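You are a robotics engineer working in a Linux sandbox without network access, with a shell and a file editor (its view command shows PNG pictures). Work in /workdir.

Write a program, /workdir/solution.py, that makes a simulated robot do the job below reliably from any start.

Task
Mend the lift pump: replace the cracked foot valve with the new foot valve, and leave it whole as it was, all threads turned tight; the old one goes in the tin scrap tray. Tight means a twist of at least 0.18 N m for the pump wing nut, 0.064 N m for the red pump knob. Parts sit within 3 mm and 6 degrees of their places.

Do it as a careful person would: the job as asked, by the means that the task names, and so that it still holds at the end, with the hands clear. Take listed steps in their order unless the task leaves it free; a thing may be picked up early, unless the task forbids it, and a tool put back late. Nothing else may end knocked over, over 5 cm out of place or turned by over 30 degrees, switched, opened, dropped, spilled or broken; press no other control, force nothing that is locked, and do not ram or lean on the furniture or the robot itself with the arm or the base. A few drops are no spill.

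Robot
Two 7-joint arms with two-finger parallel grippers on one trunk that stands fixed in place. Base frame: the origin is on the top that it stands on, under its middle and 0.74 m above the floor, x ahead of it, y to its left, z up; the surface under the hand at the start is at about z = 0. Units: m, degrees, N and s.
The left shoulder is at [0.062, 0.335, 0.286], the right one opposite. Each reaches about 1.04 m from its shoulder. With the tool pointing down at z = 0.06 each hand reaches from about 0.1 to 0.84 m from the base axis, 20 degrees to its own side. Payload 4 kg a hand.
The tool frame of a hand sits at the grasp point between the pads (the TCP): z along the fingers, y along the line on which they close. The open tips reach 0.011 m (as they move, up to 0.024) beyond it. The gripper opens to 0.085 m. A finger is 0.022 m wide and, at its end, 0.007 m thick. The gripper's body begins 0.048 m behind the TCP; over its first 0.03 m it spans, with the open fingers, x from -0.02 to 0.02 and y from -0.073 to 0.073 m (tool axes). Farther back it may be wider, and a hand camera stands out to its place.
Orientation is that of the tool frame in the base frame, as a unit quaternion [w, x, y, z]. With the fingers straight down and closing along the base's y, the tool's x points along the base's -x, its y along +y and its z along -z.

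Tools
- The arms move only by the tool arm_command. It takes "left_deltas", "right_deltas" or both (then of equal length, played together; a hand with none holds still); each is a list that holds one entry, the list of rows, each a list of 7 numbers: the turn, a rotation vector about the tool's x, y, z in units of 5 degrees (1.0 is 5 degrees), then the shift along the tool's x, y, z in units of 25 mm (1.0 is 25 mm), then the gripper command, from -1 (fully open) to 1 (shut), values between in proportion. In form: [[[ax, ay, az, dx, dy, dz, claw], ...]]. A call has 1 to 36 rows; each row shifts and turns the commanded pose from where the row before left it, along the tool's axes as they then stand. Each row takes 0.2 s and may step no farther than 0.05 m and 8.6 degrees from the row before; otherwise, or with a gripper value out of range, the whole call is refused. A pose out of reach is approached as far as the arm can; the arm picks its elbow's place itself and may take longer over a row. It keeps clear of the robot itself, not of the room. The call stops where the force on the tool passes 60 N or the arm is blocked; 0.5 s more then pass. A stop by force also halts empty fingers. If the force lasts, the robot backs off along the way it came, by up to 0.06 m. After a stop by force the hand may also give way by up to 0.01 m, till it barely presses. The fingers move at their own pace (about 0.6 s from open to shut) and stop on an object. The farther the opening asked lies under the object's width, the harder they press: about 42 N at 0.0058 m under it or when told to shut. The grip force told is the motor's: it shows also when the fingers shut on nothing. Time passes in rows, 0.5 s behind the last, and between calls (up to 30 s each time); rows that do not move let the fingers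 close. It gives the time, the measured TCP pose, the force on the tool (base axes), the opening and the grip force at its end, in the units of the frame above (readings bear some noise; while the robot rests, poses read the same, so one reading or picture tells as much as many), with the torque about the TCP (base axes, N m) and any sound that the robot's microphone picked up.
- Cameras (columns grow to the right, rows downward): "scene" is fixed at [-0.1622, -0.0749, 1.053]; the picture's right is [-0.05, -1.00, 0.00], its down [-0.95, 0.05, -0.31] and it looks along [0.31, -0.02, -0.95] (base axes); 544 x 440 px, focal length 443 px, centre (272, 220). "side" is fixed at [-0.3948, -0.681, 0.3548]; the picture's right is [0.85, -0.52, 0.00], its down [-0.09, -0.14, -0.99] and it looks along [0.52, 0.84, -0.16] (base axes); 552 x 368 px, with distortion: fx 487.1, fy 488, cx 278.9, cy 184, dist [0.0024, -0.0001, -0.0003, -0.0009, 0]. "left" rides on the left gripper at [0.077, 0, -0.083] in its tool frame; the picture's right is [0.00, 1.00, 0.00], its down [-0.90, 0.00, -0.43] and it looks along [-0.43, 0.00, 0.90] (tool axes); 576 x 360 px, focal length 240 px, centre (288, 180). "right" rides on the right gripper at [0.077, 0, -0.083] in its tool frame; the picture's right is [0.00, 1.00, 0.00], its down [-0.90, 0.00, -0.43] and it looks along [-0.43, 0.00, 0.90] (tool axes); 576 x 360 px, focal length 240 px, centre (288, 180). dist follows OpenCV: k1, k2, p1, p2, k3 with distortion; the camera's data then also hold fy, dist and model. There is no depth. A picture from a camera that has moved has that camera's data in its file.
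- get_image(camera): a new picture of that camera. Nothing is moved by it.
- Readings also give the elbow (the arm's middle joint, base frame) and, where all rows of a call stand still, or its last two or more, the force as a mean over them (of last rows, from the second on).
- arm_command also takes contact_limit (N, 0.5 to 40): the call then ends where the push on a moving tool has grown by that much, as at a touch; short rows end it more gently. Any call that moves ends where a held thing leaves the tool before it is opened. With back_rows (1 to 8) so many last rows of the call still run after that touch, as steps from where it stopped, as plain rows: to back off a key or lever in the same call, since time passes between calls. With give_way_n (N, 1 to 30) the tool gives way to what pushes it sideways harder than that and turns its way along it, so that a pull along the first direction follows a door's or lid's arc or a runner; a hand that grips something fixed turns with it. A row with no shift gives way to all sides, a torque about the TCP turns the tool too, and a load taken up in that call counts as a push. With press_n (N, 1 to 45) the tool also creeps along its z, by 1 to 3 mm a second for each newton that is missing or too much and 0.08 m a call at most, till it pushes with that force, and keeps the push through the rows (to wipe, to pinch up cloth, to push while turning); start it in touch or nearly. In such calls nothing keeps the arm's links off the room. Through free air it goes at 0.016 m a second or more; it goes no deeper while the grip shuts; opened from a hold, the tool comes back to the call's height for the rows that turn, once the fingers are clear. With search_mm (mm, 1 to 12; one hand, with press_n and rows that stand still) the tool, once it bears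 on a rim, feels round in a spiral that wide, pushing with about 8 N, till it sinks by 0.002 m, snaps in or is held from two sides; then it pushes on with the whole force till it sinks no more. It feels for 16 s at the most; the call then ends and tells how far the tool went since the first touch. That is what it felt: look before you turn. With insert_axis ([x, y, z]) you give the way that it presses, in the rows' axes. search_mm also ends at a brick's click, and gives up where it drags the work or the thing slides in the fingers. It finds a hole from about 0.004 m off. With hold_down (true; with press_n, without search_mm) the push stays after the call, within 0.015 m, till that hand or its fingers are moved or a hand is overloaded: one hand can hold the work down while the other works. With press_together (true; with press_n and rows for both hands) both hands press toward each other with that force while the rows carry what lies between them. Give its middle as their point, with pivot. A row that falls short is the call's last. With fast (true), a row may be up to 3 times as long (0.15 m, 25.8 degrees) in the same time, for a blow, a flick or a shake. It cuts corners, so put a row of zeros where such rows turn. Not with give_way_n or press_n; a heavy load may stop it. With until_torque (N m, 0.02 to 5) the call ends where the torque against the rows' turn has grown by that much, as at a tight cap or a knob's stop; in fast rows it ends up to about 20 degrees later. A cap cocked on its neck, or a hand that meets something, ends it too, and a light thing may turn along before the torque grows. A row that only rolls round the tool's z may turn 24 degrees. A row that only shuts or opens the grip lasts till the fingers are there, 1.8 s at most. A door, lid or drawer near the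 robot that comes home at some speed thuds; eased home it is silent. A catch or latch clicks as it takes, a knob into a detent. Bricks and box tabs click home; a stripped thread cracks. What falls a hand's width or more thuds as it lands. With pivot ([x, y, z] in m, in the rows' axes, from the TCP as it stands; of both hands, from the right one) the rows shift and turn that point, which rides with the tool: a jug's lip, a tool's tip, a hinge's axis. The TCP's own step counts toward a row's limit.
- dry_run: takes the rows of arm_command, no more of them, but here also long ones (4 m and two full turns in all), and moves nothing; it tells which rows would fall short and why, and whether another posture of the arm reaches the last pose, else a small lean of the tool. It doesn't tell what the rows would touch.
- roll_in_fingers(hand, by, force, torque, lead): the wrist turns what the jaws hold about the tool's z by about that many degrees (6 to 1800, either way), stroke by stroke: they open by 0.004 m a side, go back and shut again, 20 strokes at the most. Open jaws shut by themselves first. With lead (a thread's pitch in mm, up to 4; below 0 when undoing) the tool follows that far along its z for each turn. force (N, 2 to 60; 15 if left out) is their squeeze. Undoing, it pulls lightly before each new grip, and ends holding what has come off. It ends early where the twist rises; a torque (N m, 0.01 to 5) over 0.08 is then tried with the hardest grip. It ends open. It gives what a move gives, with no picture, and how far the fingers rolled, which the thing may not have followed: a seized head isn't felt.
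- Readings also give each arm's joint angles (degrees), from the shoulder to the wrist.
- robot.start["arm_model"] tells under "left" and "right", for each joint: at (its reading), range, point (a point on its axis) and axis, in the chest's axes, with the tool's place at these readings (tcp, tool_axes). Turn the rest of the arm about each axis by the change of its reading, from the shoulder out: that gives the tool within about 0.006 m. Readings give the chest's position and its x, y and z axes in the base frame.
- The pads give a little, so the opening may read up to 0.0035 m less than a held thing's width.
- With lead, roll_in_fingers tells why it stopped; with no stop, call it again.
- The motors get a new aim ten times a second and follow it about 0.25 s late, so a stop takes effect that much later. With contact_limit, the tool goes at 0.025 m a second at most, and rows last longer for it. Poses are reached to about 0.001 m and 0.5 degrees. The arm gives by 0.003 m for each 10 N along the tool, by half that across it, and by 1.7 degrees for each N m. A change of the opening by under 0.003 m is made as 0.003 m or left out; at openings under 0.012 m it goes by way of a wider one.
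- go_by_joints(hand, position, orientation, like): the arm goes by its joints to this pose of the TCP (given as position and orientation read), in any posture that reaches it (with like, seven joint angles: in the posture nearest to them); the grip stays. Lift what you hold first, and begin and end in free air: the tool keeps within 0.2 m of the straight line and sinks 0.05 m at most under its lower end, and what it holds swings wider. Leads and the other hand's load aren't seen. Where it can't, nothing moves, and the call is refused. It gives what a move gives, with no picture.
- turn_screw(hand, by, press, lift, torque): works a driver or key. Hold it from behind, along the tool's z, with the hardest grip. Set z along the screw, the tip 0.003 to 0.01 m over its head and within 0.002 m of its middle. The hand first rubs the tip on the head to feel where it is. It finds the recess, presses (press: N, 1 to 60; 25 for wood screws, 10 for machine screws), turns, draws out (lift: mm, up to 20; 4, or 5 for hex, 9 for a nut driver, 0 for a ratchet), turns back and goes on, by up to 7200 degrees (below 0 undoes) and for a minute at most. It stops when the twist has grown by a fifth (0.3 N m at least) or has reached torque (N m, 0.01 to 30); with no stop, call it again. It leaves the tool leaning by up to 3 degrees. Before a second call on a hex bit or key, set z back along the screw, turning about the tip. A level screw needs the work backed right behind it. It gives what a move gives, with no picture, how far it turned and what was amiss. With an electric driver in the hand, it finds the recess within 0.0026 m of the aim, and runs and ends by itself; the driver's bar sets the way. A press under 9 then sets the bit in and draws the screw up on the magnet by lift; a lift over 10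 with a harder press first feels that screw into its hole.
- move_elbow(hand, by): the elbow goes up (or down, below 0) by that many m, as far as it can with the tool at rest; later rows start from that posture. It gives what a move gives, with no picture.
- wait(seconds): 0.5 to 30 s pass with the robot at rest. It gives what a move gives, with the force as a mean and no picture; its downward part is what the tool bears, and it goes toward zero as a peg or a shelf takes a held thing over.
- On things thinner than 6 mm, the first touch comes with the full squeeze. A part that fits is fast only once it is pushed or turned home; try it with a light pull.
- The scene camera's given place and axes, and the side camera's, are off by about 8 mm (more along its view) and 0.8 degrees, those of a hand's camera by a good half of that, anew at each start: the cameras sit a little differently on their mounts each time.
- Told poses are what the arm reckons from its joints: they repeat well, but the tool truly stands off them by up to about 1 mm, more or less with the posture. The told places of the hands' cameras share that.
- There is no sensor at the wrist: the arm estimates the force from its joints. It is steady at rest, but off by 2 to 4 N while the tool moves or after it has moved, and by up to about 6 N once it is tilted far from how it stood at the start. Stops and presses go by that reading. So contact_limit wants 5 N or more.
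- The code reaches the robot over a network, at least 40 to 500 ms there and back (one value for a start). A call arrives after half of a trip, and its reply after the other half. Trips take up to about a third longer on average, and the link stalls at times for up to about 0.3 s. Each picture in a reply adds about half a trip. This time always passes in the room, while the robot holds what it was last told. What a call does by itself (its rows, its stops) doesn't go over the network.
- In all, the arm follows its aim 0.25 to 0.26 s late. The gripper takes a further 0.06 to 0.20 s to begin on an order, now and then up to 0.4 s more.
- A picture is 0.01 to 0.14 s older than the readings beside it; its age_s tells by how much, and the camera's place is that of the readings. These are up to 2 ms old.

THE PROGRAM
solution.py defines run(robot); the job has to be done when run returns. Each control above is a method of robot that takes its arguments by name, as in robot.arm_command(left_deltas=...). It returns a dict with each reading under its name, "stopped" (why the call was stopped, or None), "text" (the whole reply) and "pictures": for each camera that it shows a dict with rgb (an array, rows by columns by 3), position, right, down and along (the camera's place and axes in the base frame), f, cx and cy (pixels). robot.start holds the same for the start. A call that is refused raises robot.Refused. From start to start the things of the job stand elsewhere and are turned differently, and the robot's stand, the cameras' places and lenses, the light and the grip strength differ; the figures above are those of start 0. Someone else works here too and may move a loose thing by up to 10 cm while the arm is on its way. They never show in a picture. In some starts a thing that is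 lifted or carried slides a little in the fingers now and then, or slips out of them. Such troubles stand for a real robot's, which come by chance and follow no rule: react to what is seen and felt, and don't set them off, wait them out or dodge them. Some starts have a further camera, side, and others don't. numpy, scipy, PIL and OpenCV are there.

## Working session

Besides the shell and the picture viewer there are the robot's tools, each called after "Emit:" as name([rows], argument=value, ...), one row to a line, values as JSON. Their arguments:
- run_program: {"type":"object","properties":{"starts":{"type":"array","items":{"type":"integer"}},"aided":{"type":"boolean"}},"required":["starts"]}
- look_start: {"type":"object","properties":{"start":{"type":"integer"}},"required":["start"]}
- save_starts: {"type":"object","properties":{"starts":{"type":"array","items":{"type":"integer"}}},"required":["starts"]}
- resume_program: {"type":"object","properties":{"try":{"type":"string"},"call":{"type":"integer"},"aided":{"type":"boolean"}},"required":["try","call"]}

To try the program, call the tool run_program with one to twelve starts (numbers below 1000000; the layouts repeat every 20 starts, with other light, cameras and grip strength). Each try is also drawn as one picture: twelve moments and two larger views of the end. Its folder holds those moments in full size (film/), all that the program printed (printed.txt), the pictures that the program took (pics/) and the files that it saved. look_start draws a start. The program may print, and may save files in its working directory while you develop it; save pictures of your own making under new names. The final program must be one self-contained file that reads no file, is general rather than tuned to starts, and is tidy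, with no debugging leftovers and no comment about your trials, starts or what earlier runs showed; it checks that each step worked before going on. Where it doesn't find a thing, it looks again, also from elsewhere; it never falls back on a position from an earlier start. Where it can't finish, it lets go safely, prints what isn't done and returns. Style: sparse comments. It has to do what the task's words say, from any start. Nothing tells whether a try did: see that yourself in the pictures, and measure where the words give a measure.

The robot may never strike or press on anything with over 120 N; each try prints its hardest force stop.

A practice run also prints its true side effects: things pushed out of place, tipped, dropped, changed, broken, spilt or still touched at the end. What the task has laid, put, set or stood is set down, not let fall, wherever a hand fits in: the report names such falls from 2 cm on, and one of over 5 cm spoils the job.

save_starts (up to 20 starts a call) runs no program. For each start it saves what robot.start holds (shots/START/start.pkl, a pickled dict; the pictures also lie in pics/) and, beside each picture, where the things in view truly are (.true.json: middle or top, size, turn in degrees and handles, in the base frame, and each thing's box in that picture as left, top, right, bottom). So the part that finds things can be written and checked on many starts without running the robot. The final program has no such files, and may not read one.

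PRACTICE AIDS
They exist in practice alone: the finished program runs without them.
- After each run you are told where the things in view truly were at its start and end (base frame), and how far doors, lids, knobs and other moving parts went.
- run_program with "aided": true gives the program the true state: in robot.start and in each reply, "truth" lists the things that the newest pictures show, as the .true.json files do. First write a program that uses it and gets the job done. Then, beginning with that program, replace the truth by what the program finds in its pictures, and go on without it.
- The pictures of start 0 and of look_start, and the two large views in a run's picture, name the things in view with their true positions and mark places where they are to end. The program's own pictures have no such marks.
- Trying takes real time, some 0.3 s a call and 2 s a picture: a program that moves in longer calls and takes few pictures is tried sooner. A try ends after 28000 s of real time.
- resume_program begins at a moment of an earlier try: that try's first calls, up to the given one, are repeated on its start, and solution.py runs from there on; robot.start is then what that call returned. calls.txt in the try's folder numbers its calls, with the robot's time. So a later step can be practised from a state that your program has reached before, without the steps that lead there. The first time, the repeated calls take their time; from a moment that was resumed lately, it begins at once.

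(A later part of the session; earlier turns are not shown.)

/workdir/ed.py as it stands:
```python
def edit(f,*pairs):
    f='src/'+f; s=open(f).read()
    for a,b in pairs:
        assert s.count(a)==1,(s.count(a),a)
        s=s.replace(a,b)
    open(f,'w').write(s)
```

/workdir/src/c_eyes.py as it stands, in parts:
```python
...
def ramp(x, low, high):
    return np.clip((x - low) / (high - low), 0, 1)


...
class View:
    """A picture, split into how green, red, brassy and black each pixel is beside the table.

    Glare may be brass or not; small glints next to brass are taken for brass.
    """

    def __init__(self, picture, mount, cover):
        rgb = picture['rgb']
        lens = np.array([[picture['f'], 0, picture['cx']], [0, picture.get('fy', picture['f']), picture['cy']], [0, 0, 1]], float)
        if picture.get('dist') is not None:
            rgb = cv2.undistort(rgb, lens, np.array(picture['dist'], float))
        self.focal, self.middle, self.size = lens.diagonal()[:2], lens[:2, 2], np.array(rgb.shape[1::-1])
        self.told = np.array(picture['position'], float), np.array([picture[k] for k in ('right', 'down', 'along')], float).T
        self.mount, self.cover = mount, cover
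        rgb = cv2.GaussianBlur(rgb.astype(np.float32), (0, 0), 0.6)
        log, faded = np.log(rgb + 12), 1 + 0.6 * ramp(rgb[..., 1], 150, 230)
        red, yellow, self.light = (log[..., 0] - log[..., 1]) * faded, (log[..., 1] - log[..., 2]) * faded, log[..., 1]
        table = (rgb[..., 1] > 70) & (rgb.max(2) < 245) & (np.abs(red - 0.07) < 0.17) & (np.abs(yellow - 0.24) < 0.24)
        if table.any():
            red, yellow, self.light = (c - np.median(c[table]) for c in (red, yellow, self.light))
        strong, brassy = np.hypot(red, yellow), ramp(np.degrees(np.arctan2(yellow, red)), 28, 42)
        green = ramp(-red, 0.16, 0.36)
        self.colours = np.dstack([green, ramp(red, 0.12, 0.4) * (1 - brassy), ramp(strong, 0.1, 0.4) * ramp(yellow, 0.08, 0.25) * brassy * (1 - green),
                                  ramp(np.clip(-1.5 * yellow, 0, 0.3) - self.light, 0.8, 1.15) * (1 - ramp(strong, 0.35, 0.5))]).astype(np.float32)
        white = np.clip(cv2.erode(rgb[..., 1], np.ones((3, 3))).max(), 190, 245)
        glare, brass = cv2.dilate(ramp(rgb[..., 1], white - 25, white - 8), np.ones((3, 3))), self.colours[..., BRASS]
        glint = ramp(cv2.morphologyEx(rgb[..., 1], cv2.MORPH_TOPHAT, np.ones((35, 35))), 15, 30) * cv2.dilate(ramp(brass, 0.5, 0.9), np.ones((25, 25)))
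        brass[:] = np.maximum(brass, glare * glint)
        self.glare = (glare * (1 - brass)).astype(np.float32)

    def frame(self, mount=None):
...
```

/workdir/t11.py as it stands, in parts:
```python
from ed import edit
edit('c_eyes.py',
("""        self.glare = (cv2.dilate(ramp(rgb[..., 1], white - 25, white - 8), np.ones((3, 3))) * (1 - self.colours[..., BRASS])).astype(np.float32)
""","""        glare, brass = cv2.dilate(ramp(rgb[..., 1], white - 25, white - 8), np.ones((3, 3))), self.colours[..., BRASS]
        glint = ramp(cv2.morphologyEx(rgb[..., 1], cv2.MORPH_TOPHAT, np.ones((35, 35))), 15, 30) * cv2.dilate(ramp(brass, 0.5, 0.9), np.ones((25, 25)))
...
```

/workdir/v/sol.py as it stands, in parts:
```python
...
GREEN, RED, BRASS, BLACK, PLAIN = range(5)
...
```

```bash
cd /workdir; sed -n 1,420p src/e_job.py
```

```text
CLEAR, SURE, LIKELY, FAINT = 0.7, 0.5, 0.28, 0.17
LOOKOUT = 0.32
# Half axes of the squarish path on which the shut fingertips go round a nut's hub.
ORBIT = 0.022, 0.018
# N on a wing, 11 to 19 mm from the stud, and on its very tip if the finger slides off: 0.28 N m or more.
PUSH, TIP_PUSH = 26, 20


class Handler:
    """Finds, picks up, carries and sets down the loose parts."""

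    def __init__(self, robot, stand, things):
        self.robot, self.stand, self.room = robot, stand, Room(stand, things)
        self.arms = [Arm(robot, 'right'), Arm(robot, 'left')]
        self.eyes, self.worker, self.active = Eyes(robot, self.room, self.arms), None, None

    def travel(self, arm, p, R, width=None):
        width = arm.width if width is None else width
        why = arm.follow(self.room.route(arm, p, R, width), rehearse=True)
        if why == SHORT:
            high = 0.36 + (arm.load.tips if arm.load else 0)
            arm.go(arm.within_reach(at(arm.aim, high), arm.aim_R))
            arm.swing(arm.within_reach(at(p, high), R), R)
            why = arm.follow(self.room.route(arm, p, R, width), rehearse=True)
        if why:
            raise Retry('the way was blocked: ' + why)
        arm.settle()

    def approach(self, arm, p, R, width):
        if apart(self.use(arm).aim, p) > 0.04 or np.linalg.norm(turn_of(arm.aim_R.T @ R)) > 60:
            self.travel(arm, p, R, width)
        else:
            arm.go(p, R, width)

    def withdraw(self, arm):
        if not arm.folded:
            self.travel(arm, *arm.ready)

    def use(self, arm):
        """Clears the table of the other arm, and has this one's camera calibrated."""
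        other = self.arms[arm is self.arms[0]]
        if not other.folded:
            self.withdraw(other)
            other.fold()
        if arm.folded:
            arm.unfold()
        self.active = arm
        if self.stand.seen and not arm.calibrated:
            arm.calibrated = True
            self.eyes.fit(self.stand, self.circle(arm, self.stand), LEVEL / 5, calibrate=True)
        return arm

    def views_from(self, arm, places, rolls):
        """Views from these places, or from as far above them as is safe; those that the arm can't get to are left out."""
        for p, roll in zip(places, rolls):
            self.use(arm)
            R, blocks = upright(bearing(p - arm.shoulder) + 180 + roll), self.room.blocks()
            p = arm.within_reach(p, R)
            p = p + UP * blocks.rise(p, R, [OPEN])
            if blocks.clearance(p, R, OPEN) > 0.01 and not arm.follow(self.room.route(arm, p, R, OPEN), rehearse=True):
                arm.settle()
                yield self.eyes.look(arm)

    @staticmethod
    def rolls(arm, roll):
        return (roll, 0, -roll) if arm.sign * arm.joints[6] > 0 else (-roll, 0, roll)

    def circle(self, arm, pump):
        """Three views of the pump from different sides, places and heights."""
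        top = max([(pump.points[:, 2]).max()] + [points[:, 2].max() for thing in self.room.known() for points in thing.bulk() if apart(thing.p, pump.p) < 0.1])
        places = [at(pump.p + pump.R[:, 0] * along, top + above) for along, above in ((0.05, 0.09), (0, 0.05), (-0.05, 0.09))]
        views = list(self.views_from(arm, places, self.rolls(arm, 100)))
        if len(views) < 3:
            views += self.views_from(arm, places[::-1], self.rolls(arm, 60))
        if len(views) < 2:
            raise Retry('the hand does not get over the pump')
        return views

    def nearest_arm(self, p):
        return min(self.arms, key=lambda arm: max(abs(apart(p, arm.shoulder) - 0.46), 0.17) + 0.01 * (arm is not self.active))

    def lookouts(self, near):
        """Views to search in: from above that place, from the scene camera, and from places all round."""
        centre = self.stand.p if self.stand.seen else np.array([0.3, 0, 0])
        ring = sorted([centre + 0.25 * heading(a) for a in range(0, 360, 60)], key=lambda p: apart(p, near))
        for place in [near] + [p for p in ring if p[0] > 0.05 and self.room.holds(p, 0.1)]:
            arm = self.nearest_arm(place)
            yield from self.views_from(arm, [at(place, LOOKOUT)] * 3, self.rolls(arm, 120) if place is near else (90, -90))
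            if place is near:
                self.withdraw(self.active)
                yield self.eyes.look()

    def hunt(self, part):
        """Looks for a part that is not where it was, and makes out how it stands or lies."""
        part.seen, decoys = False, []
        for view in self.lookouts(part.p):
            score, guess = self.eyes.search(part, [view], lambda spot: all(apart(spot, p) > 0.025 for p in decoys))
            score, guess = max((score, guess), self.eyes.best([part.at_home(self.stand)], [view]), key=lambda found: found[0])
            if score > LIKELY:
                if self.study(part, guess):
                    return
                decoys.append(guess.p + guess.R @ centre_of(guess.shapes[0][0]))
        raise Failed('the %s is nowhere to be seen' % part.name)

    def study(self, part, guess):
        middle, size = guess.p + guess.R @ centre_of(guess.points), np.linalg.norm(np.ptp(guess.points, axis=0))
        arm = self.nearest_arm(middle)
        views = list(self.views_from(arm, [middle + UP * (0.07 + 0.6 * size)] * 3, self.rolls(arm, 110)))
        if len(views) < 2:
            views += self.views_from(arm, [middle + (0.07, 0, 0.1 + 0.6 * size)] * 3, self.rolls(arm, 70))
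        if len(views) < 2:
            return False
        near = [self.eyes.search(part, views[k:] + views[:k], lambda spot: apart(spot, middle) < 0.04 + size / 2 + middle[2])[1] for k in (0, 1)]
        score, found = self.eyes.best([self.eyes.fit(g, views) for g in (guess, *near) if g], views)
        askew_score, askew = self.eyes.best([self.eyes.fit(found, views, FREE)], views)
        if askew_score > score + 0.06 * found.stands and askew.lowest > self.room.surface(middle) - 0.004:
            score, found = askew_score, askew
        if score > (LIKELY if apart(found.p, part.p) < 0.004 else SURE):
            part.pose, part.shapes, part.seen = found.pose, found.shapes, True
        return part.seen

    def examine(self, arm, part):
        """Checks from close above that the part is about where it is thought to be, and corrects its pose."""
        views = [self.eyes.look(arm)]
        guesses = [part.posed(part.p, spun(yaw) @ part.R) for yaw in ((0, 30, 60, 90, -30, -60) if isinstance(part, Nut) and part.stands else (0,))]
        moves = LEVEL * (1, 1, 1, 1, 1, not (isinstance(part, Valve) and part.stands))
        score, found = self.eyes.best([self.eyes.fit(guess, views, moves) for guess in guesses[:1]], views)
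        if score < CLEAR and len(guesses) > 1:
            score, found = self.eyes.best([self.eyes.fit(guess, views, moves) for guess in guesses], views)
        part.seen = score > (LIKELY if apart(found.p, part.p) < 0.004 else CLEAR)
        if part.seen:
            part.pose = found.pose
        return part.seen

    def confirm(self, arm, part):
        if not (part.seen and self.examine(arm, part)):
            self.hunt(part)

    def best(self, arms, poses, width, without=(), liked=None):
        """The most comfortable of these tool poses, with the arm for it."""
        blocks, ranked = self.room.blocks(without), []
        for arm in arms:
            for p, R, cost in poses:
                if arm.reaches(p, R) and arm.reaches(p + UP * 0.05, R):
                    free, roll = blocks.clearance(p, R, width), arm.roll(p, R)
                    if free > -0.005:
                        cost += (tilt(R @ DOWN) / 4 + 100 * max(0.035 - free, 0) + 3000 * max(0.003 - free, 0) + max(abs(roll) - 90, 0) / 20
                                 + abs(roll - arm.joints[6]) / 300 + 5 * (arm is not (liked or self.worker)))
                        ranked.append((cost, len(ranked), arm, p, R))
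        if not ranked:
            raise Failed('no hand gets there')
        return min(ranked)[2:]

    def take(self, part, liked=None):
        """Finds the part, grips it and lifts it clear; returns the arm that holds it."""
        for _ in range(5):
            before, unmoved = part.p, False
            if not part.seen:
                self.hunt(part)
                unmoved = np.linalg.norm(part.p - before) < 0.008
            around = [thing for thing in self.room.things if thing is part or apart(thing.p, part.p) < 0.01 and isinstance(thing, Part)]
            arm, p, R = self.best(self.arms, part.grasps(), part.opening, around, liked)
            self.travel(self.use(arm), p + UP * part.hover, R, part.opening)
            before, before_R = part.pose
            part.seen = self.examine(arm, part) or unmoved
            spin = part.R @ before_R.T
            if part.seen and apart(part.p, before) < 0.006 and np.linalg.norm(turn_of(spin)) < 8:
                self.grip(arm, part, part.p + spin @ (p - before), spin @ R)
                if not self.pull(arm, 0.008):
                    self.release(arm, part.lowest)
                    part.stuck(self.stand)
                    raise Retry('the %s is stuck' % part.name)
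                self.lift(arm)
                return arm
        raise Retry('the %s is never where it seemed' % part.name)

    def grip(self, arm, part, p, R):
        self.approach(arm, p + UP * part.hover, R, part.opening)
        touched = arm.go(p, contact_limit=8) and arm.p[2] > p[2] + 0.003
        if not touched:
            arm.go(width=0)
        least, most = (part.width - 0.004, part.width) if part.stands else (0.008, np.ptp(part.points @ part.R.T @ R[:, 1]))
        if touched or not least < arm.gap < most + 0.004:
            part.seen = False
            raise Retry('the fingers missed the ' + part.name)
        part.held, arm.load = (R.T @ (part.p - at(p, arm.p[2])), R.T @ part.R), part

    def pull(self, arm, by):
        """Whether the held part comes up under a light pull."""
        z = arm.p[2]
        arm.go(at(arm.aim, z + by))
        if arm.p[2] > z + by / 2:
            return True
        arm.go(at(arm.aim, z))
        return False

    def lift(self, arm):
        if isinstance(arm.load, Plunger) and arm.load.stands:
            arm.load.slide(Plunger.HANGING)
        why = arm.go(arm.aim + UP * max(self.room.blocks().rise(arm.aim, arm.aim_R, [arm.gap], arm.load), 0.025), step=0.02)
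        if why:
            raise Retry('the %s did not come up: %s' % (arm.load.name, why))
        arm.settle()

    def check_grip(self, arm):
        """Corrects how the part sits in the fingers. Its depth along the line of sight can't be told, and is kept."""
        part, view = arm.load, self.eyes.look(arm)
        pads = arm.p + arm.R[:, 2] * (TIP - 0.007)
        across = np.cross(arm.R[:, 1], pads - view.frame()[0])
        moves = np.array([[*across * 0.002 / np.linalg.norm(across), 0, 0, 0], [0, 0, 0, *arm.R[:, 1] * part.play[0]], [0, 0, 0, *part.R[:, 2] * part.play[1]]])
        score, found = self.eyes.best([self.eyes.fit(part, [view], moves, pads)], [view])
        if score > SURE:
            part.pose, part.held = found.pose, (arm.R.T @ (found.p - arm.p), arm.R.T @ found.R)
        return view

    def carry(self, arm, poses, above, without=()):
        """Carries the held part to above the handiest of these poses (each with a cost), and returns that pose."""
        part = arm.load
        _, p, R = self.best([arm], [(*part.tool_for(p, R), cost) for p, R, cost in poses], part.opening, without)
        self.travel(arm, p + UP * above, R)
        return part.pose_in(p, R)

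    def lower(self, arm, p, R, start, limit=6):
        """Brings the held part down to this pose until it touches; returns how far it stays above it."""
        tool, tool_R = arm.load.tool_for(p, R)
        arm.go(tool + UP * start, tool_R, step=0.02)
        arm.go(tool - UP * 0.005, contact_limit=limit)
        return arm.p[2] - tool[2]

    def release(self, arm, floor):
        """Lets go of a part that bears on that height, and rises clear of it."""
        part, arm.load = arm.load, None
        part.pose, part.held, part.seen = (at(part.p, floor), spun(part.yaw)), None, tilt(part.R) < 15
        arm.go(width=max(part.opening, min(arm.gap + 0.018, OPEN)))
        arm.go(arm.aim + UP * part.hover)
        arm.settle()

    def resting(self, part, spot, R):
        return spot - UP * (part.points @ R[2]).min(), R

    def park(self, arm, taker=None):
        """Stands the held part on a free piece of the table, where the other arm can take it over if need be."""
        part = arm.load
        by_foot = part.tall and tilt(part.R) < 140 and np.linalg.norm(arm.p - part.p) < 0.04
        lean = 0 if by_foot else np.clip(part.lean_needed(arm.R), -35, STEEPEST)
        if lean > 35:
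            return self.stand_up(arm, lean)
        taker = taker or self.worker
        spot = self.room.free_spot(part, [arm, taker])
        easy = [yaw for yaw in range(0, 360, 15) if abs(taker.roll(spot, upright(yaw))) < 125]
        ways = [part.posed(*self.resting(part, spot, upright(yaw, lean) @ part.held[1])) for yaw in range(0, 360, 15)]
        p, R = self.carry(arm, [(*way.pose, 0 if any(map(way.handy, easy)) else 5) for way in ways], 0.03)
        self.check_grip(arm)
        self.lower(arm, p, R, 0.028)
        self.release(arm, 0)
        self.confirm(arm, part)

    def stand_up(self, arm, lean):
        """Sets down a part that was gripped lying, with the hand turned out almost level."""
        part = arm.load
        spot, tool_R = self.room.far_spot(arm, lean)
        p, R = self.resting(part, spot, tool_R @ part.held[1])
        tool, tool_R = part.tool_for(p, R)
        start = at(tool - WRIST * tool_R[:, 2], 0.3 + part.waist / 2), upright(yaw_lean(tool_R @ DOWN)[0])
        self.travel(arm, *start)
        arm.swing(tool + UP * 0.18, tool_R)
        try:
            if isinstance(part, Plunger):
                part.slide(Plunger.HANGING)
            arm.go(tool + UP * 0.04)
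            self.check_grip(arm)
            self.lower(arm, p, R, 0.025)
            self.release(arm, 0)
        finally:
            arm.go(tool + UP * 0.18, tool_R)
            arm.swing(*start)
        self.hunt(part)

    def fetch(self, part):
        """Has the working arm hold the part straight, by way of the table if it can't at once."""
        for _ in range(6):
            arm = self.take(part)
            if arm is self.worker and part.stands and part.handy(arm.yaw) and tilt(arm.aim_R @ DOWN) < 5.5:
                return arm
            self.park(arm)
        raise Failed('the %s cannot be gripped straight' % part.name)

    def recover(self):
        """After a mishap: sets down what is held, or lets go, and lets things come to rest."""
        arm = self.active
        if arm and arm.load:
            self.lift(arm)
            self.park(arm)
        elif arm:
            arm.go(width=min(arm.gap + 0.012, OPEN))
            arm.go(arm.aim + UP * self.room.blocks().rise(arm.aim, arm.aim_R, [arm.gap]))
            arm.note(self.robot.wait(seconds=1.5))


class Job(Handler):
    def __init__(self, robot):
        self.tray, self.leaflet, self.plunger, self.barrel = Tray(), Leaflet(), Plunger(), Barrel()
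        self.nuts = [Nut('first wing nut', STUD), Nut('second wing nut', -STUD)]
        self.old, self.new = Valve('cracked valve', BLACK), Valve('new valve', BRASS)
        super().__init__(robot, Stand(), [self.tray, self.leaflet, self.plunger, self.barrel, *self.nuts, self.old, self.new])

    def home(self, part):
        return part.at_home(self.stand).p

    def first_sight(self, views, search, least):
        for view in views:
            score, found = search(view)
            if score > least:
                return found
        return None

    def survey(self):
        for arm in self.arms:
            self.withdraw(arm)
        self.stand.pose, self.stand.seen = (np.zeros(3), np.eye(3)), False
        fitted = [self.plunger, self.barrel, *self.nuts]
        pump = Thing('pump', [shape for part in fitted for shape in part.at_home(self.stand).placed()] + self.stand.shapes)
        scene = self.eyes.look()
        rough = (self.first_sight([scene], lambda view: self.eyes.search(pump, [view]), SURE)
                 or self.first_sight(self.lookouts(np.array([0.3, 0, 0])), lambda view: self.eyes.search(pump, [view]), SURE))
        if not rough:
            raise Failed('the pump is nowhere to be seen')
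        self.worker = min(self.arms, key=lambda arm: abs(apart(rough.p, arm.shoulder) - 0.45) - 0.03 * arm.sign)
        views = self.circle(self.use(self.worker), rough)
        pump = self.eyes.fit(rough, views, 3 * LEVEL, calibrate=True)
        pump = self.eyes.best([pump, pump.posed(pump.p, pump.R @ spun(180))], views)[1]
        score, pump = self.eyes.best([self.eyes.fit(pump, views, calibrate=True, stages=(120, 260))], views)
        if score < 0.65:
            raise Retry('the pump is not clearly seen')
        self.eyes.fit(pump, [scene], 0 * LEVEL, calibrate=True)
        self.stand.pose, self.stand.seen, self.worker.calibrated = pump.pose, True, True
        for part in (*fitted, self.old):
            home = part.at_home(self.stand)
            part.pose, part.shapes, part.seen = home.pose, home.shapes, True
        for part in (self.barrel, self.plunger):
            part.grips = {yaw: cost + 6 * (abs(self.worker.roll(pump.p, upright(pump.yaw + yaw))) > 145) for yaw, cost in type(part).grips.items()}
        for nut in self.nuts:
            nut.R = self.eyes.best([nut.posed(nut.p, nut.R @ spun(yaw)) for yaw in range(-90, 90, 10)], views)[1].R
        for thing in (self.leaflet, self.new):
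            standing = thing.posed(*thing.pose)
            standing.rests = [(0, 0)]
            found = self.first_sight([scene, *views], lambda view: self.eyes.search(standing, [view]), LIKELY)
            thing.pose, thing.seen = (found or self.stand).pose, bool(found)
        if not self.new.seen:
            self.hunt(self.new)
        self.find_tray([scene, *views])

    def find_tray(self, views=()):
        near, self.tray.seen = self.tray.p if self.tray.seen else self.stand.p, False
        for view in chain(views, self.lookouts(near)):
            score, rough = self.eyes.tray(view, self.stand.p, 0.45)
            if score > FAINT:
                close = self.views_from(self.active, [at(rough[0], 0.16)] * 2, self.rolls(self.active, 60)[1:])
                pose = self.first_sight(close, lambda view: self.eyes.tray(view, rough[0], 0.04), LIKELY)
                if pose:
                    self.tray.pose, self.tray.seen = pose, True
                    return
        raise Failed('the scrap tray is nowhere to be seen')

    def facing(self, nut):
        """The handier of the two tool headings along the line of the studs."""
        return min((self.stand.yaw, self.stand.yaw + 180), key=lambda yaw: abs(self.worker.roll(self.home(nut), upright(yaw))))

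    def look_at(self, nut):
        """Makes sure that the nut is on its stud, and sees how its wings stand."""
        arm = self.worker
        arm.go(nut.p + UP * (nut.tips + TIP + 0.03), upright(self.facing(nut) - 45), nut.opening)
        arm.settle()
        self.confirm(arm, nut)
        if apart(nut.p, self.home(nut)) > 0.004 or nut.p[2] < COVER_Z - 0.01:
            nut.undone = None
            raise Retry('the %s is not on its stud' % nut.name)
        nut.pose = at((nut.p + self.home(nut)) / 2, COVER_Z + PITCH * nut.undone / 360), spun(nut.yaw)

    def finger(self, nut, sense):
        """Sets the shut fingertips down between the wings. Returns their stop for each further turn of the nut."""
        arm, stud, wings, undone = self.worker, self.home(nut), nut.yaw, nut.undone
        R = turn(12 * heading(bearing(stud - self.stand.p) + 90)) @ upright(self.facing(nut))

        def stop(by):
            way = heading(wings + 140 * sense + by)
            tips = stud + way / np.linalg.norm((way @ self.stand.R)[:2] / ORBIT, 4) + UP * (0.009 + PITCH * np.clip(undone + by, 0, THREAD) / 360)
            return tips - TIP * R[:, 2], R, 0.0

        p = stop(-50 * sense)[0]
        self.approach(arm, at(p, 0.215), R, 0.0)
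        arm.go(p + UP * 0.016)
        if arm.go(p, contact_limit=8) and arm.p[2] > p[2] + 0.003:
            arm.go(at(p, 0.21))
            self.look_at(nut)
            raise Retry('the fingers landed on a wing')
        return stop

    def turned_by(self, nut, by):
        nut.undone = np.clip(nut.undone + by, 0, THREAD)
        nut.pose = self.home(nut) + UP * PITCH * nut.undone / 360, spun(nut.yaw + by)

    def unscrew(self, nut):
        """Spins the nut almost off with the fingertips; the last part turn is made with its hub in the grip."""
        arm, yaw = self.use(self.worker), self.facing(nut)
        for _ in range(14):
            by = max(THREAD - 20 - nut.undone, 200)
            by -= (nut.yaw + by - yaw + 45) % 180
            stop = self.finger(nut, 1)
            why = arm.follow([stop(a) for a in np.linspace(-50, by, int(by / 22) + 4)[1:]])
            arm.go(arm.aim + UP * 0.025)
            self.turned_by(nut, by * arm.rows_done / (int(by / 22) + 3) if why else by)
            self.look_at(nut)
            wings = wrap(nut.yaw - yaw, 180)
            if -62 < wings < 0:
                self.grip(arm, nut, nut.p + UP * (nut.tips + TIP), upright(yaw + wings))
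                arm.go(R=upright(yaw + 42))
                if self.pull(arm, 0.004):
```

```bash
cd /workdir; sed -n 421,1000p src/e_job.py
```

```text
                    nut.undone = None
                    self.lift(arm)
                    return arm
                self.release(arm, nut.p[2])
        raise Failed('the %s does not come off' % nut.name)

    def take_off(self, part):
        self.park(self.unscrew(part) if getattr(part, 'undone', None) is not None else self.take(part))

    def scrap(self):
        old, tray = self.old, self.tray
        tools = [upright(yaw, lean) for yaw in range(0, 360, 15) for lean in (0, 10, -10, 20, -20)]
        if not tray.seen:
            self.find_tray()
        if not old.seen:
            self.hunt(old)
        if np.all(np.abs((old.p - tray.p) @ tray.R) < (0.04, 0.035, 0.03)):
            return
        carrier = self.best(self.arms, [(at(tray.p, 0.012) - TIP * R[:, 2], R, 0) for R in tools], old.opening, [tray])[0]
        arm = self.take(old, carrier)
        if arm is not carrier:
            self.park(arm, carrier)
            arm = self.take(old, carrier)
        for _ in range(3):
            p, R = self.carry(arm, [(*self.resting(old, at(tray.p, TRAY_FLOOR), R @ old.held[1]), 0) for R in tools], 0.1, [tray])
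            score, pose = self.eyes.tray(self.check_grip(arm), tray.p, 0.13)
            if score < LIKELY:
                break
            tray.pose = pose
            if apart(tray.p, p) < 0.02:
                if self.lower(arm, at(tray.p, p[2]), R, 0.04) > 0.009:
                    break
                return self.release(arm, TRAY_FLOOR)
        tray.seen = False
        raise Retry('the cracked valve is not in the tray')

    def insert(self, arm, p, R, start, slack=0.0015):
        """Lowers the held part into its place, and feels for that if it catches on a rim."""
        if self.lower(arm, p, R, start) < slack:
            return True
        for search in [{}] * arm.load.tall + [{'search_mm': 4}]:
            felt = arm.follow([(arm.aim, arm.aim_R, arm.width)] * 3, press_n=8, **search) or ''
            if 'it sank' in felt or arm.load.p[2] < p[2] + slack:
                return True
        return False

    def seat(self, part):
        """Puts the new valve or the barrel on the pump's plate."""
        arm, home = self.fetch(part), self.home(part)
        if part is self.new:
            turns, above = [spun(self.stand.yaw + yaw - arm.yaw + part.yaw) for yaw in range(45, 360, 90)], 0.014
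        else:
            turns, above = [self.stand.R], 0.032
        p, R = self.carry(arm, [(home, R, 0) for R in turns], above + 0.012, [self.new])
        self.check_grip(arm)
        if not self.insert(arm, p, R, above) or part.p[2] > SEAT_Z + 0.007:
            raise Retry('the %s does not go home' % part.name)
        self.release(arm, SEAT_Z)
        self.confirm(arm, part)
        if np.linalg.norm(part.p - home) > 0.003 or not part.stands or (part is self.barrel and abs(wrap(part.yaw - self.stand.yaw)) > 3.5):
            raise Retry('the %s is not in its place' % part.name)

    def cover_is_down(self, arm):
        p, views = at(self.stand.p, self.plunger.p[2]), [self.eyes.look(arm)]
        states = [self.plunger.posed(p, self.stand.R).slide(COVER_Z + high - p[2], slant) for high, slant in ((0, 0), (0.018, 0), (0.009, 9), (0.009, -9))]
        score, found = self.eyes.best(states, views)
        return score > SURE and found is states[0]

    def press_cover(self, nut):
        """Presses on the cover on both sides of this nut's stud, where it may be cocked; returns whether it lies home there."""
        arm, p = self.use(self.worker), self.home(nut) + UP * TIP
        self.travel(arm, p + UP * 0.03, upright(self.facing(nut)), 0.02)
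        for limit in (10, 20, 35):
            arm.go(p - UP * 0.006, contact_limit=limit)
            down = arm.p[2] < p[2] + 0.002
            if down:
                break
        arm.go(p + UP * 0.03)
        return down

    def close(self):
        """Leads the piston into the barrel and the cover over the studs."""
        plunger, home = self.plunger, self.home(self.plunger)
        arm = self.fetch(plunger)
        _, R = self.carry(arm, [(home, self.stand.R, 0), (home, self.stand.R @ spun(180), 30)], 0.088, [self.barrel, self.new])
        self.check_grip(arm)
        for nudge in (0, 0, 1.2, -1.2, 2.4, -2.4):
            if not self.insert(arm, at(home, 0.085), R @ spun(nudge), max(plunger.p[2] - 0.095, 0.03), 0.003) or plunger.p[2] > 0.115:
                break
            if plunger.p[2] > 0.088:
                self.lower(arm, at(home, 0.085), R @ spun(nudge), plunger.p[2] - 0.085, 10)
            if self.cover_is_down(arm):
                if self.lower(arm, home, plunger.R, 0.014, 10) > 0.008:
                    break
                plunger.slide(Plunger.FITTED)
                self.release(arm, PISTON_Z)
                self.confirm(arm, plunger)
                square = apart(plunger.p, home) < 0.003 and abs(wrap(plunger.yaw - self.stand.yaw, 180)) < 3
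                if square and all(self.press_cover(nut) for nut in self.nuts):
                    return
                break
            arm.go(arm.aim + UP * (0.116 - plunger.p[2]), step=0.02)
            self.check_grip(arm)
        raise Retry('the cover does not go home')

    def start_thread(self, nut):
        arm, yaw, p = self.fetch(nut), self.facing(nut), self.home(nut) + UP * PITCH * THREAD / 360
        R = spun(yaw + 20 - arm.yaw + nut.yaw)
        self.travel(arm, *nut.tool_for(p + UP * 0.024, R))
        for _ in range(2):
            self.check_grip(arm)
            if self.insert(arm, p, R, 0.01, 0.001):
                tool, tool_R = nut.tool_for(nut.p - UP * 0.0005, spun(-70) @ nut.R)
                arm.go(arm.aim + tool - arm.p, tool_R)
                if not self.pull(arm, 0.004):
                    nut.undone = THREAD - 70
                    self.release(arm, p[2])
                    return self.look_at(nut)
            arm.go(arm.aim + UP * 0.02)
            arm.go(R=nut.tool_for(p, R)[1])
        raise Retry('the %s does not take the thread' % nut.name)

    def fasten(self, nut):
        """Spins the nut down with the fingertips, then pushes on its wing until that bears hard."""
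        if nut.undone is None:
            self.start_thread(nut)
        arm, seat = self.use(self.worker), -nut.undone
        stop = self.finger(nut, -1)
        run = np.arange(50, seat + 100, -22.5)
        if len(run) > 1:
            arm.follow([stop(a) for a in run[1:]], contact_limit=14)
        by, push, hardest = run[arm.rows_done] if len(run) > 1 else 50, 0, 0
        while hardest - 8 < push < PUSH and by > seat - 400:
            by -= 20 if push < 6 else 10 if push < 17 else 5
            arm.follow([stop(by)] * 2)
            push = heading(nut.yaw - 50 + by) @ arm.force
            self.felt(nut, by - seat, push, by)
            hardest = max(hardest, push)
        arm.follow([stop(by + 25), stop(by + 45), (stop(by + 45)[0] + UP * 0.04, arm.aim_R, 0.0)])
        arm.settle()
        self.turned_by(nut, by)
        if hardest < TIP_PUSH or by > seat + 200:
            self.look_at(nut)
            self.take_off(nut)
            raise Retry('the %s did not come tight on the cover' % nut.name)

    def felt(self, *a):
        pass

    def attempt(self, step, *args):
        for tried in range(8):
            try:
                if tried:
                    self.recover()
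                return step(*args)
            except (Retry, self.robot.Refused) as why:
                print('Trying again:', why)
        raise Failed('it went wrong too often')

    def give_up(self):
        for step, *args in [(self.recover,)] * 2 + [(self.withdraw, arm) for arm in self.arms]:
            try:
                step(*args)
            except (Failed, self.robot.Refused) as why:
                print('While letting go:', why)

    def run(self):
        steps = [('find the pump, the new valve and the tray', self.survey),
                 *[('take off the ' + part.name, self.take_off, part) for part in (*self.nuts, self.plunger, self.barrel)],
                 ('put the cracked valve in the tray', self.scrap),
                 *[('put in the ' + part.name, self.seat, part) for part in (self.new, self.barrel)],
                 ('put on the plunger and cover', self.close),
                 *[('tighten the ' + nut.name, self.fasten, nut) for nut in self.nuts],
                 ('take the hand away', lambda: self.withdraw(self.active))]
        for k, (_, *step) in enumerate(steps):
            try:
                self.attempt(*step)
            except Failed as why:
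                print('Stopped, as %s. Not done: %s.' % (why, '; '.join(name for name, *_ in steps[k:])))
                return self.give_up()
        print('The pump is mended.')


def run(robot):
    Job(robot).run()
```

```bash
cd /workdir; export OMP_NUM_THREADS=1 OPENBLAS_NUM_THREADS=1; cat ed.py; cat > /tmp/e.py <<'EOF'
from ed import edit
edit('c_eyes.py',
('''    """A picture, split into how green, red, brassy and black each pixel is beside the table.

    Glare may be brass or not; small glints next to brass are taken for brass.
    """
''','''    """A picture, split into how green, red, brassy and black each pixel is beside the table. Glare may be brass or not."""
'''),
('''        glare, brass = cv2.dilate(ramp(rgb[..., 1], white - 25, white - 8), np.ones((3, 3))), self.colours[..., BRASS]
        glint = ramp(cv2.morphologyEx(rgb[..., 1], cv2.MORPH_TOPHAT, np.ones((35, 35))), 15, 30) * cv2.dilate(ramp(brass, 0.5, 0.9), np.ones((25, 25)))
        brass[:] = np.maximum(brass, glare * glint)
        self.glare = (glare * (1 - brass)).astype(np.float32)
''','''        self.glare = (cv2.dilate(ramp(rgb[..., 1], white - 25, white - 8), np.ones((3, 3))) * (1 - self.colours[..., BRASS])).astype(np.float32)
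'''))
EOF
PYTHONPATH=/workdir python3 /tmp/e.py; python3 build.py final; cat ev2.py; cat sh.py; cat t12.py; sed -n 1,200p mock.py
```

```text
def edit(f,*pairs):
    f='src/'+f; s=open(f).read()
    for a,b in pairs:
        assert s.count(a)==1,(s.count(a),a)
        s=s.replace(a,b)
    open(f,'w').write(s)
"""examine/check_grip from the true pose + offset on saved shots; ev2.py variant"""
import sys, glob, os
from ev import *
RUNS=[os.path.basename(r) for r in sorted(glob.glob('runs/03[0-9]_*'))+glob.glob('runs/026_*') if os.path.exists(r+'/shots.pkl')]
def cases():
    if os.path.exists('v/cases.pkl') and pickle.load(open('v/cases.pkl','rb'))[0]==RUNS: return pickle.load(open('v/cases.pkl','rb'))[1]
    C=[]
    for run in RUNS:
        for n,s in load(run).items():
            kind,_,name=s['tag'].partition(' ')
            if kind not in('examine','check_grip') or s['side']=='scene' or not s['truth']: continue
            S=pickle.loads(s['state']); d=next(t for t in S['things'] if t['name']==name); held=any(a['load'] for a in S['arms'])
            if held!=(kind=='check_grip') or s['gap']<.005: continue
            t=types.SimpleNamespace(**d,yaw=0); e=err(t,s['truth'])
            if e is None or np.hypot(*e[:2])>6 or tilt(t.R)>8: continue
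            if run=='031_start9' and n>240: continue
            s=dict(s,pic={k:v for k,v in s['pic'].items() if k!='rgb'}); C.append((run[:3]+run[9:]+':%d'%n,s))
    pickle.dump((RUNS,C),open('v/cases.pkl','wb')); return C
G=collections.defaultdict(list); last=[0]; _b=Eyes.best
def best(s,*a): r=_b(s,*a); last[0]=r[0]; return r
Eyes.best=best
for key,s in cases():
    kind,_,name=s['tag'].partition(' ')
    if len(sys.argv)>1 and not any(w in name for w in sys.argv[1:]): continue
    s['pic']['rgb']=cv2.imdecode(s['pic']['png'],1)[...,::-1].copy()
    job,v=job_at(s); arm=next(a for a in job.arms if a.side==s['side']); t=next(t for t in job.room.things if t.name==name)
    job.examine(arm,t) if kind=='examine' else job.check_grip(arm)
    G[kind,name.split()[-1] if 'nut' in name else name,'pump' if apart(t.p,job.stand.p)<.07 else 'table'].append((last[0],err(t,s['truth']),key)); del s['pic']['rgb']
for k,L in sorted(G.items()):
    L.sort(key=lambda x:x[0]); sc=[x[0] for x in L]; E=np.array([x[1] for x in L]); d=np.hypot(E[:,0],E[:,1])
    print('%-30s n%3d med %.2f xy %.2f/%.1f(%s) yaw %.1f/%.1f'%(' '.join(k),len(L),np.median(sc),np.sqrt((d**2).mean()),d.max(),L[d.argmax()][2],np.sqrt((E[:,3]**2).mean()),abs(E[:,3]).max()),' '.join('%.2f(%s)'%(x[0],x[2]) for x in L[:3]))
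"""sh.py run:n[:r] ... shows the picture, the layers with the fitted part"""
from dv import *
a=[];b=[];lab=[];C={}
for x in sys.argv[1:]:
    run,n,*r=x.split(':'); run=run[:3]+'_start'+run[3:]; r=int(r[0]) if r else 50
    s=C.setdefault(run,None) or C.__setitem__(run,load(run)) or C[run]; s=s[int(n)]
    kind,_,name=s['tag'].partition(' '); job,v=job_at(s); arm=next(a for a in job.arms if a.side==s['side']); t=next((t for t in job.room.things if t.name==name),job.plunger)
    c=around(v,t,r)
    if kind=='examine': job.examine(arm,t)
    if kind=='check_grip': job.check_grip(arm)
    a.append(overlay(v,[],c,150/r,False)); b.append(overlay(v,t.placed(),c,150/r,layers=True)); lab.append('%s %.2f'%(x,job.eyes.match(t,[v])))
sheet(a+b,len(a),labels=lab+lab)
import mock,sys,numpy as np
S=mock.S; _t=S.Eyes.tray
def tray(s,view,near,reach):
    r=_t(s,view,near,reach); print('tray',reach,round(r[0],2),r[1] and r[1][0].round(3),view.told[0].round(2)); tray.n+=1
    if tray.n==2: import cv2; cv2.imwrite('v/b.png',s.robot.last[...,::-1])
    if tray.n>8: raise KeyError
    return r
tray.n=0; S.Eyes.tray=tray; mock.one((2,'',True))
import sys, json, pickle, numpy as np, io, contextlib, time, traceback, types, cv2
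from scipy.spatial.transform import Rotation as Rot
S=types.ModuleType('S'); exec(compile(''.join(open('src/%s.py'%n).read() for n in('a_base','b_parts','c_eyes','d_room','e_job')),'v/sol.py','exec'),S.__dict__)
open('v/sol.py','w').write(''.join(open('src/%s.py'%n).read() for n in('a_base','b_parts','c_eyes','d_room','e_job')))
def layout(s):
    T={}
    for cam in ('scene','side','left','right'):
        for o in json.load(open('shots/%d/pics/000_%s.true.json'%(s,cam)))['things']:
            T.setdefault(o['name'],o); o.setdefault('centre',o.get('top'))
    return T
COL=[(50,105,70),(125,45,40),(170,125,45),(22,22,22),(130,123,108),(70,68,64),(215,210,190)]
class Refused(Exception): pass
class Mock:
    Refused=Refused
    def __init__(s,n,trouble=''):
        s.start=pickle.load(open('shots/%d/start.pkl'%(n%20),'rb')); L=layout(n%20); s.t=0; s.notes=[]; s.pics=s.calls=0; s.rng=np.random.default_rng(n); s.trouble=trouble; s.ev=[]
        s.A={k:dict(p=np.array(s.start[k+'_position']),R=S.DOWN.copy(),w=.085,gap=.085,hold=None,F=np.zeros(3)) for k in('left','right')}
        s.stand,s.tray,s.leaf=S.Stand(),S.Tray(),S.Leaflet()
        for t,nm in((s.stand,'pump cover'),(s.tray,'tin scrap tray'),(s.leaf,'leaflet')): t.pose=S.at(L[nm]['centre'],0),S.spun(L[nm]['yaw'])
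        s.O=[t.at_home(s.stand) for t in(S.Nut('n1',.056),S.Nut('n2',-.056),S.Plunger(),S.Barrel(),S.Valve('old',S.BLACK),S.Valve('new',S.BRASS))]
        s.O[5].p=S.at(L['new foot valve']['centre'],0); s.mount={k:s.rng.normal(0,1,6)*[.003,.003,.008,.3,.3,.3] for k in('scene','left','right')}
        s.grips=0; s.drop=s.rng.integers(1,13) if 'd' in trouble else 0; s.move=s.rng.integers(5,12) if 'm' in trouble else -1; s.fuse=None
        s.start.update(s.rep())
    def note(s,t):
        if not any(n.split(' t')[0]==t for n in s.notes): s.notes.append(t+' t%.0f'%s.t)
    def rep(s,why=None):
        r=dict(stopped=why,time_s=s.t,text=''); s.calls+=1
        for k,a in s.A.items():
            x,y,z,w=Rot.from_matrix(a['R']).as_quat(); sg=1 if k=='right' else -1
            j7=S.wrap(180+sg*(S.yaw_lean(a['R']@S.DOWN)[0]-S.bearing(a['p']-np.array([.062,-.335*sg,0]))))
            r.update({k+'_position':list(a['p']),k+'_orientation':[w,x,y,z],k+'_wrist_force':list(a['F']),k+'_finger_gap':a['gap'],k+'_joint angles':[0]*6+[j7],k+'_elbow':[0,0,1]})
        return r
    def reach(s,k):
        a=s.A[k]; d=np.linalg.norm(a['p']-.3095*a['R'][:,2]-np.array([.062,.335 if k=='left' else -.335,.286]))
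        if not .243<d<.73: s.note('reach %s'%k)
    def hit(s,k):
        a=s.A[k]; tip=a['p']+a['R'][:,2]*.024
        for t in [s.stand,s.tray,s.leaf,*s.O,None]:
            if t is not None and (t is a['hold'] or (isinstance(t,S.Part) and S.apart(t.p+t.R[:,2]*t.waist,tip)<.035) or (t is s.stand and S.apart(t.p,tip)<.1) or (t is s.O[2] and S.apart(t.p,tip)<.1)): continue
            B=S.Blocks(t.bulk() if t else S.BODY); lv,ab,_=B.gaps(a['p'],a['R'],[a['gap']],a['hold'])
            if np.maximum(lv,ab).min()<-.006: s.note('hit %s %s'%(k[0],t.name if t else 'body'))
    def go_by_joints(s,hand,position,orientation,like):
        w,x,y,z=orientation; a=s.A[hand]; a.update(p=np.array(position),R=Rot.from_quat([x,y,z,w]).as_matrix()); s.t+=3.5; s.reach(hand); s.hit(hand)
        if a['hold']: a['hold'].pose=a['hold'].pose_in(a['p'],a['R'])
        return s.rep()
    def wait(s,seconds): s.t+=seconds; return s.rep()
    def dry_run(s,**k): s.calls+=1; return {}
    def get_image(s,camera):
        s.pics+=1; pic=dict(s.start['pictures'][camera])
        if camera!='scene':
            a=s.A[camera]; al=np.array([-.43,0,.903]); pic.update(position=a['p']+a['R']@[.077,0,-.083],right=a['R'][:,1],down=a['R']@np.cross(al,[0,1,0]),along=a['R']@al)
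        v=S.View.__new__(S.View); v.focal=np.array([pic['f']]*2); v.middle=np.array([pic['cx'],pic['cy']]); v.mount=s.mount[camera]
        v.told=np.array(pic['position'],float),np.array([pic[k] for k in('right','down','along')],float).T
        h,w=pic['rgb'].shape[:2]; im=np.empty((h*2,w*2,3),np.uint8); im[:]=(175,165,140); tb=s.tray.bulk(); eye,ax=v.frame()
        sh=[(s.leaf.p+s.leaf.patch(-210,210,-165,165)@s.leaf.R.T,6)]+s.leaf.placed()[:-1]+sorted([(tb[4],4)]+[(q,5) for q in tb[:4]]+[x for t in[s.stand,*s.O] for x in t.placed()],key=lambda x:x[0][:,2].max())
        if camera!='scene': sh+=[(a['p']+q@a['R'].T,3) for q in S.fingers(a['gap'])]
        for q,c in sh:
            if ((q-eye)@ax[:,2]).max()>.01: cv2.fillConvexPoly(im,cv2.convexHull(np.round(np.clip(v.project(q)*2-.5,-3e4,3e4)*8).astype(np.int32)),COL[c],cv2.LINE_8,3)
        pic['rgb']=s.last=cv2.resize(im,(w,h),interpolation=cv2.INTER_AREA); return dict(pictures={camera:pic})
    def floor(s,o):
        if o.name[0]=='n' and o.name!='new':
            for x in(.056,-.056):
                d=S.apart(o.p,s.stand.p+x*s.stand.R[:,0])
                if d<.008 and o.p[2]>.14: return .148 if d<.0012 else .15
        if S.apart(o.p,s.stand.p)<.008: return (.052 if o.name=='plunger' else .03) if S.apart(o.p,s.stand.p)<.002 else (.12 if o.name=='plunger' else .034)
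        q=np.abs((o.p-s.stand.p)@s.stand.R); 
        if q[0]<.1 and q[1]<.06: return .03 if q[0]<.07 and q[1]<.035 else .018
        return .004 if S.apart(o.p,s.tray.p)<.04 else 0
    def rest(s,o,R=None):
        if R is None: R=S.spun(o.yaw) if S.tilt(o.R)<40 else S.spun(S.bearing(o.R[:,2])+90)@S.turn([{'n1':117,'n2':117,'old':112,'new':112}.get(o.name,90),0,0])@S.spun(72 if o.name=='barrel' else 0)
        o.R=R; o.p=S.at(o.p,s.floor(o)-(o.points@R[2]).min()); o.held=None
    def free(s,o,r):
        for _ in range(200):
            p=o.p+r*S.heading(s.rng.uniform(0,360))*s.rng.uniform(.5,1); r*=1.01
            if S.Blocks(S.BODY+[q for t in[s.stand,s.tray,s.leaf,*s.O] if t is not o for q in t.bulk()]).beside(p[None]).min()>(.13 if o.name in('plunger','barrel') else .06 if o is s.tray else .03) and p[0]>.03: return p
        return o.p
    def arm_command(s,left_deltas=None,right_deltas=None,**o):
        k='left' if left_deltas else 'right'; rows=(left_deltas or right_deltas)[0]; a=s.A[k]; s.t+=.7
        assert 1<=len(rows)<=36
        if 'search_mm' in o:
            h=a['hold']; tg=min([s.stand.p+x*s.stand.R[:,0] for x in(0,.056,-.056)],key=lambda p:S.apart(p,h.p)); s.t+=5; s.ev.append('search')
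            if S.apart(tg,h.p)>.0045: return s.rep()
            p=h.p; h.p=S.at(tg,p[2]); h.p[2]=max(s.floor(h),p[2]-.04); a['p']=a['p']+h.p-p; return s.rep('stopped in row 2: it sank and bears again')
        for i,r in enumerate(rows):
            rv=np.array(r[:3])*5; d=np.array(r[3:6])*.025
            assert np.linalg.norm(d)<=.05 and abs(r[6])<=1 and np.linalg.norm(rv)<=8.6,r
            s.t+=max(.2,np.linalg.norm(d)/.025 if 'contact_limit' in o else 0); R0=a['R']; t0=a['p']+R0[:,2]*.024
            a['p']=a.pop('cmd',a['p'])+a['R']@d; a['R']=a['R']@S.turn(rv); a['w']=(1-r[6])*.085/2; s.reach(k); s.hit(k); tip=a['p']+a['R'][:,2]*.024; a['F']=np.zeros(3)
            if a['hold'] and a['w']>a['gap']:
                h=a['hold']; a['hold']=None; z=h.p[2]+(h.points@h.R[2]).min()
                if getattr(h,'undone',None) is None: s.rest(h)
                h.held=None
                if z-h.p[2]>.006: s.note('fell %s'%h.name)
                if h.name=='plunger' and h.p[2]>.04: h.slide(.09)
                s.fuse=None
            if not a['hold']:
                for h in s.O:
                    wd=h.width if h.stands else .038 if h.name in('n1','n2') else h.width
                    if a['w']<wd<a['gap'] and (np.linalg.norm(h.p+S.UP*h.tips-tip)<.008 if h.stands else min(np.linalg.norm(h.p+h.R[:,2]*z-tip) for z in(h.waist,h.points[:,2].max()-h.waist))<.008+h.width/4):
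                        if getattr(h,'undone',None) is None: h.p=h.p+a['R'][:,1]*((tip-h.p-h.R[:,2]*(h.tips if h.stands else h.waist))@a['R'][:,1])
                        h.held=a['R'].T@(h.p-a['p']),a['R'].T@h.R; a['hold']=h; a['gap']=wd; s.t+=.5; s.grips+=1; s.fuse=s.rng.integers(4,14) if s.grips==s.drop else None; break
                else: a['gap']=a['w']
                if s.move==s.grips and not a['hold'] and a['p'][2]>.12:
                    c=[h for h in(s.tray,*s.O) if h.p[2]<.002 and not(h is s.tray and s.O[4].p[2]<.01)] or [s.leaf]; h=c[s.rng.integers(len(c))]; h.p=S.at(s.free(h,.1),0); h.R=S.spun(s.rng.uniform(-30,30))@h.R; s.move=-1; s.ev.append("moved "+h.name+str(np.round((h.p-s.stand.p)@s.stand.R,2)))
                for h in s.O[:2]:
                    if h.undone is not None and a['w']<.002 and .015<S.apart(tip,h.p)<.029 and tip[2]<h.p[2]+.02:
                        da=S.wrap(S.bearing(tip-h.p)-S.bearing(t0-h.p)); gap=(np.sign(da)*(h.yaw-S.bearing(tip-h.p))+40)%180-40
                        if gap<33 and abs(da)>.5: h.R=S.spun(np.sign(da)*(33-gap))@h.R; h.undone+=np.sign(da)*(33-gap); h.p=S.at(h.p,.142+max(h.undone,0)/360e3)
                        if gap<34 and h.undone<12: a['F']=S.heading(S.bearing(tip-h.p)+90)*(12-h.undone)*.7
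            h=a['hold']
            if h:
                p,R=h.pose_in(a['p'],a['R']); why=None
                if h.name=='plunger' and S.tilt(R)<30: h.slide(max(.049,.142-p[2]) if S.apart(p,s.stand.p)<.01 else .049)
                if h.name in('n1','n2'):
                    da=S.wrap(S.yaw_lean(R)[0]-h.yaw)
                    if h.undone is not None:
                        h.undone+=da
                        if h.undone>2160: h.undone=None
                        else: a['cmd']=a['p']; a['p']=a['p']+S.UP*(h.p[2]-p[2]); p[2]=h.p[2]
                    elif da<-1 and .14<p[2]<.1487 and abs(S.apart(p,s.stand.p)-.056)<.002: h.undone=2160+da
                h.pose=p,R; low=p[2]+(h.points@R[2]).min(); f=s.floor(h)
                if low<f-1e-4 and 'contact_limit' in o:
                    a['p']=a['p']+S.UP*(f-low); h.p=p+S.UP*(f-low); return s.rep("stopped in row %d: on the row's line"%(i+1))
                if low<f-.004: s.note('rammed %s'%h.name)
                if low>f+.015 and getattr(h,'undone',None) is None:
                    if 's' in s.trouble and s.rng.random()<.02:
                        T=S.turn([0,s.rng.normal(0,3),0]); c=np.array([0,0,.017]); h.held=c+T@(h.held[0]-c)+[s.rng.normal(0,.002),0,s.rng.uniform(0,.003)],T@h.held[1]; s.ev.append('slid')
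                    if s.fuse is not None:
                        s.fuse-=1
                        if s.fuse<0:
                            s.fuse=None; a['hold']=None; a['gap']=0; h.p=s.free(h,.06); w=h.ways(); w=w[s.rng.integers(len(w))]; h.shapes=w.shapes; s.rest(h,S.spun(s.rng.uniform(0,360))@w.R); s.ev.append('drop %s %d'%(h.name,S.tilt(h.R)))
                            return s.rep('stopped in row %d: the held thing left the tool'%(i+1))
        return s.rep()
    def verdict(s):
        bad=[o.name for o in s.O[:4]+[s.O[5]] if np.linalg.norm(o.p-o.at_home(s.stand).p)>.003 and not(o.name in('n1','n2') and abs(S.apart(o.p,s.stand.p)-.056)<.003)]
        bad+=[o.name+' loose' for o in s.O[:2] if o.undone is None or o.undone>-8]+(['old'] if S.apart(s.O[4].p,s.tray.p)>.035 else [])
        return 'OK' if not bad else str(bad)
def one(a):
    n,tr,verbose=a; cv2.setNumThreads(1); m=Mock(n,tr); out=io.StringIO(); t=time.time()
    try:
        with contextlib.redirect_stdout(sys.stdout if verbose else out): S.run(m)
    except Exception as e: out.write(''.join(traceback.format_exc().splitlines(True)[-7:]))
    if verbose: cv2.imwrite('v/a.png',m.last[...,::-1])
    print(n,m.verdict(),'t%.0f'%m.t,'p%d c%d g%d'%(m.pics,m.calls,m.grips),'%.0fs'%(time.time()-t),m.notes[:4] or '',[e for e in m.ev if e not in('slid','search')] or '',out.getvalue()[-1500:].replace('The pump is mended.\n','').replace('Trying again: ','').replace('\n',' | ')[:520].split('Not done')[0],flush=True)
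if __name__=='__main__':
    from multiprocessing import Pool
    ns=list(eval(sys.argv[1])); tr=sys.argv[2] if len(sys.argv)>2 else ''
    with Pool(2) as P: P.map(one,[(n,tr,len(ns)==1) for n in ns],1)
```

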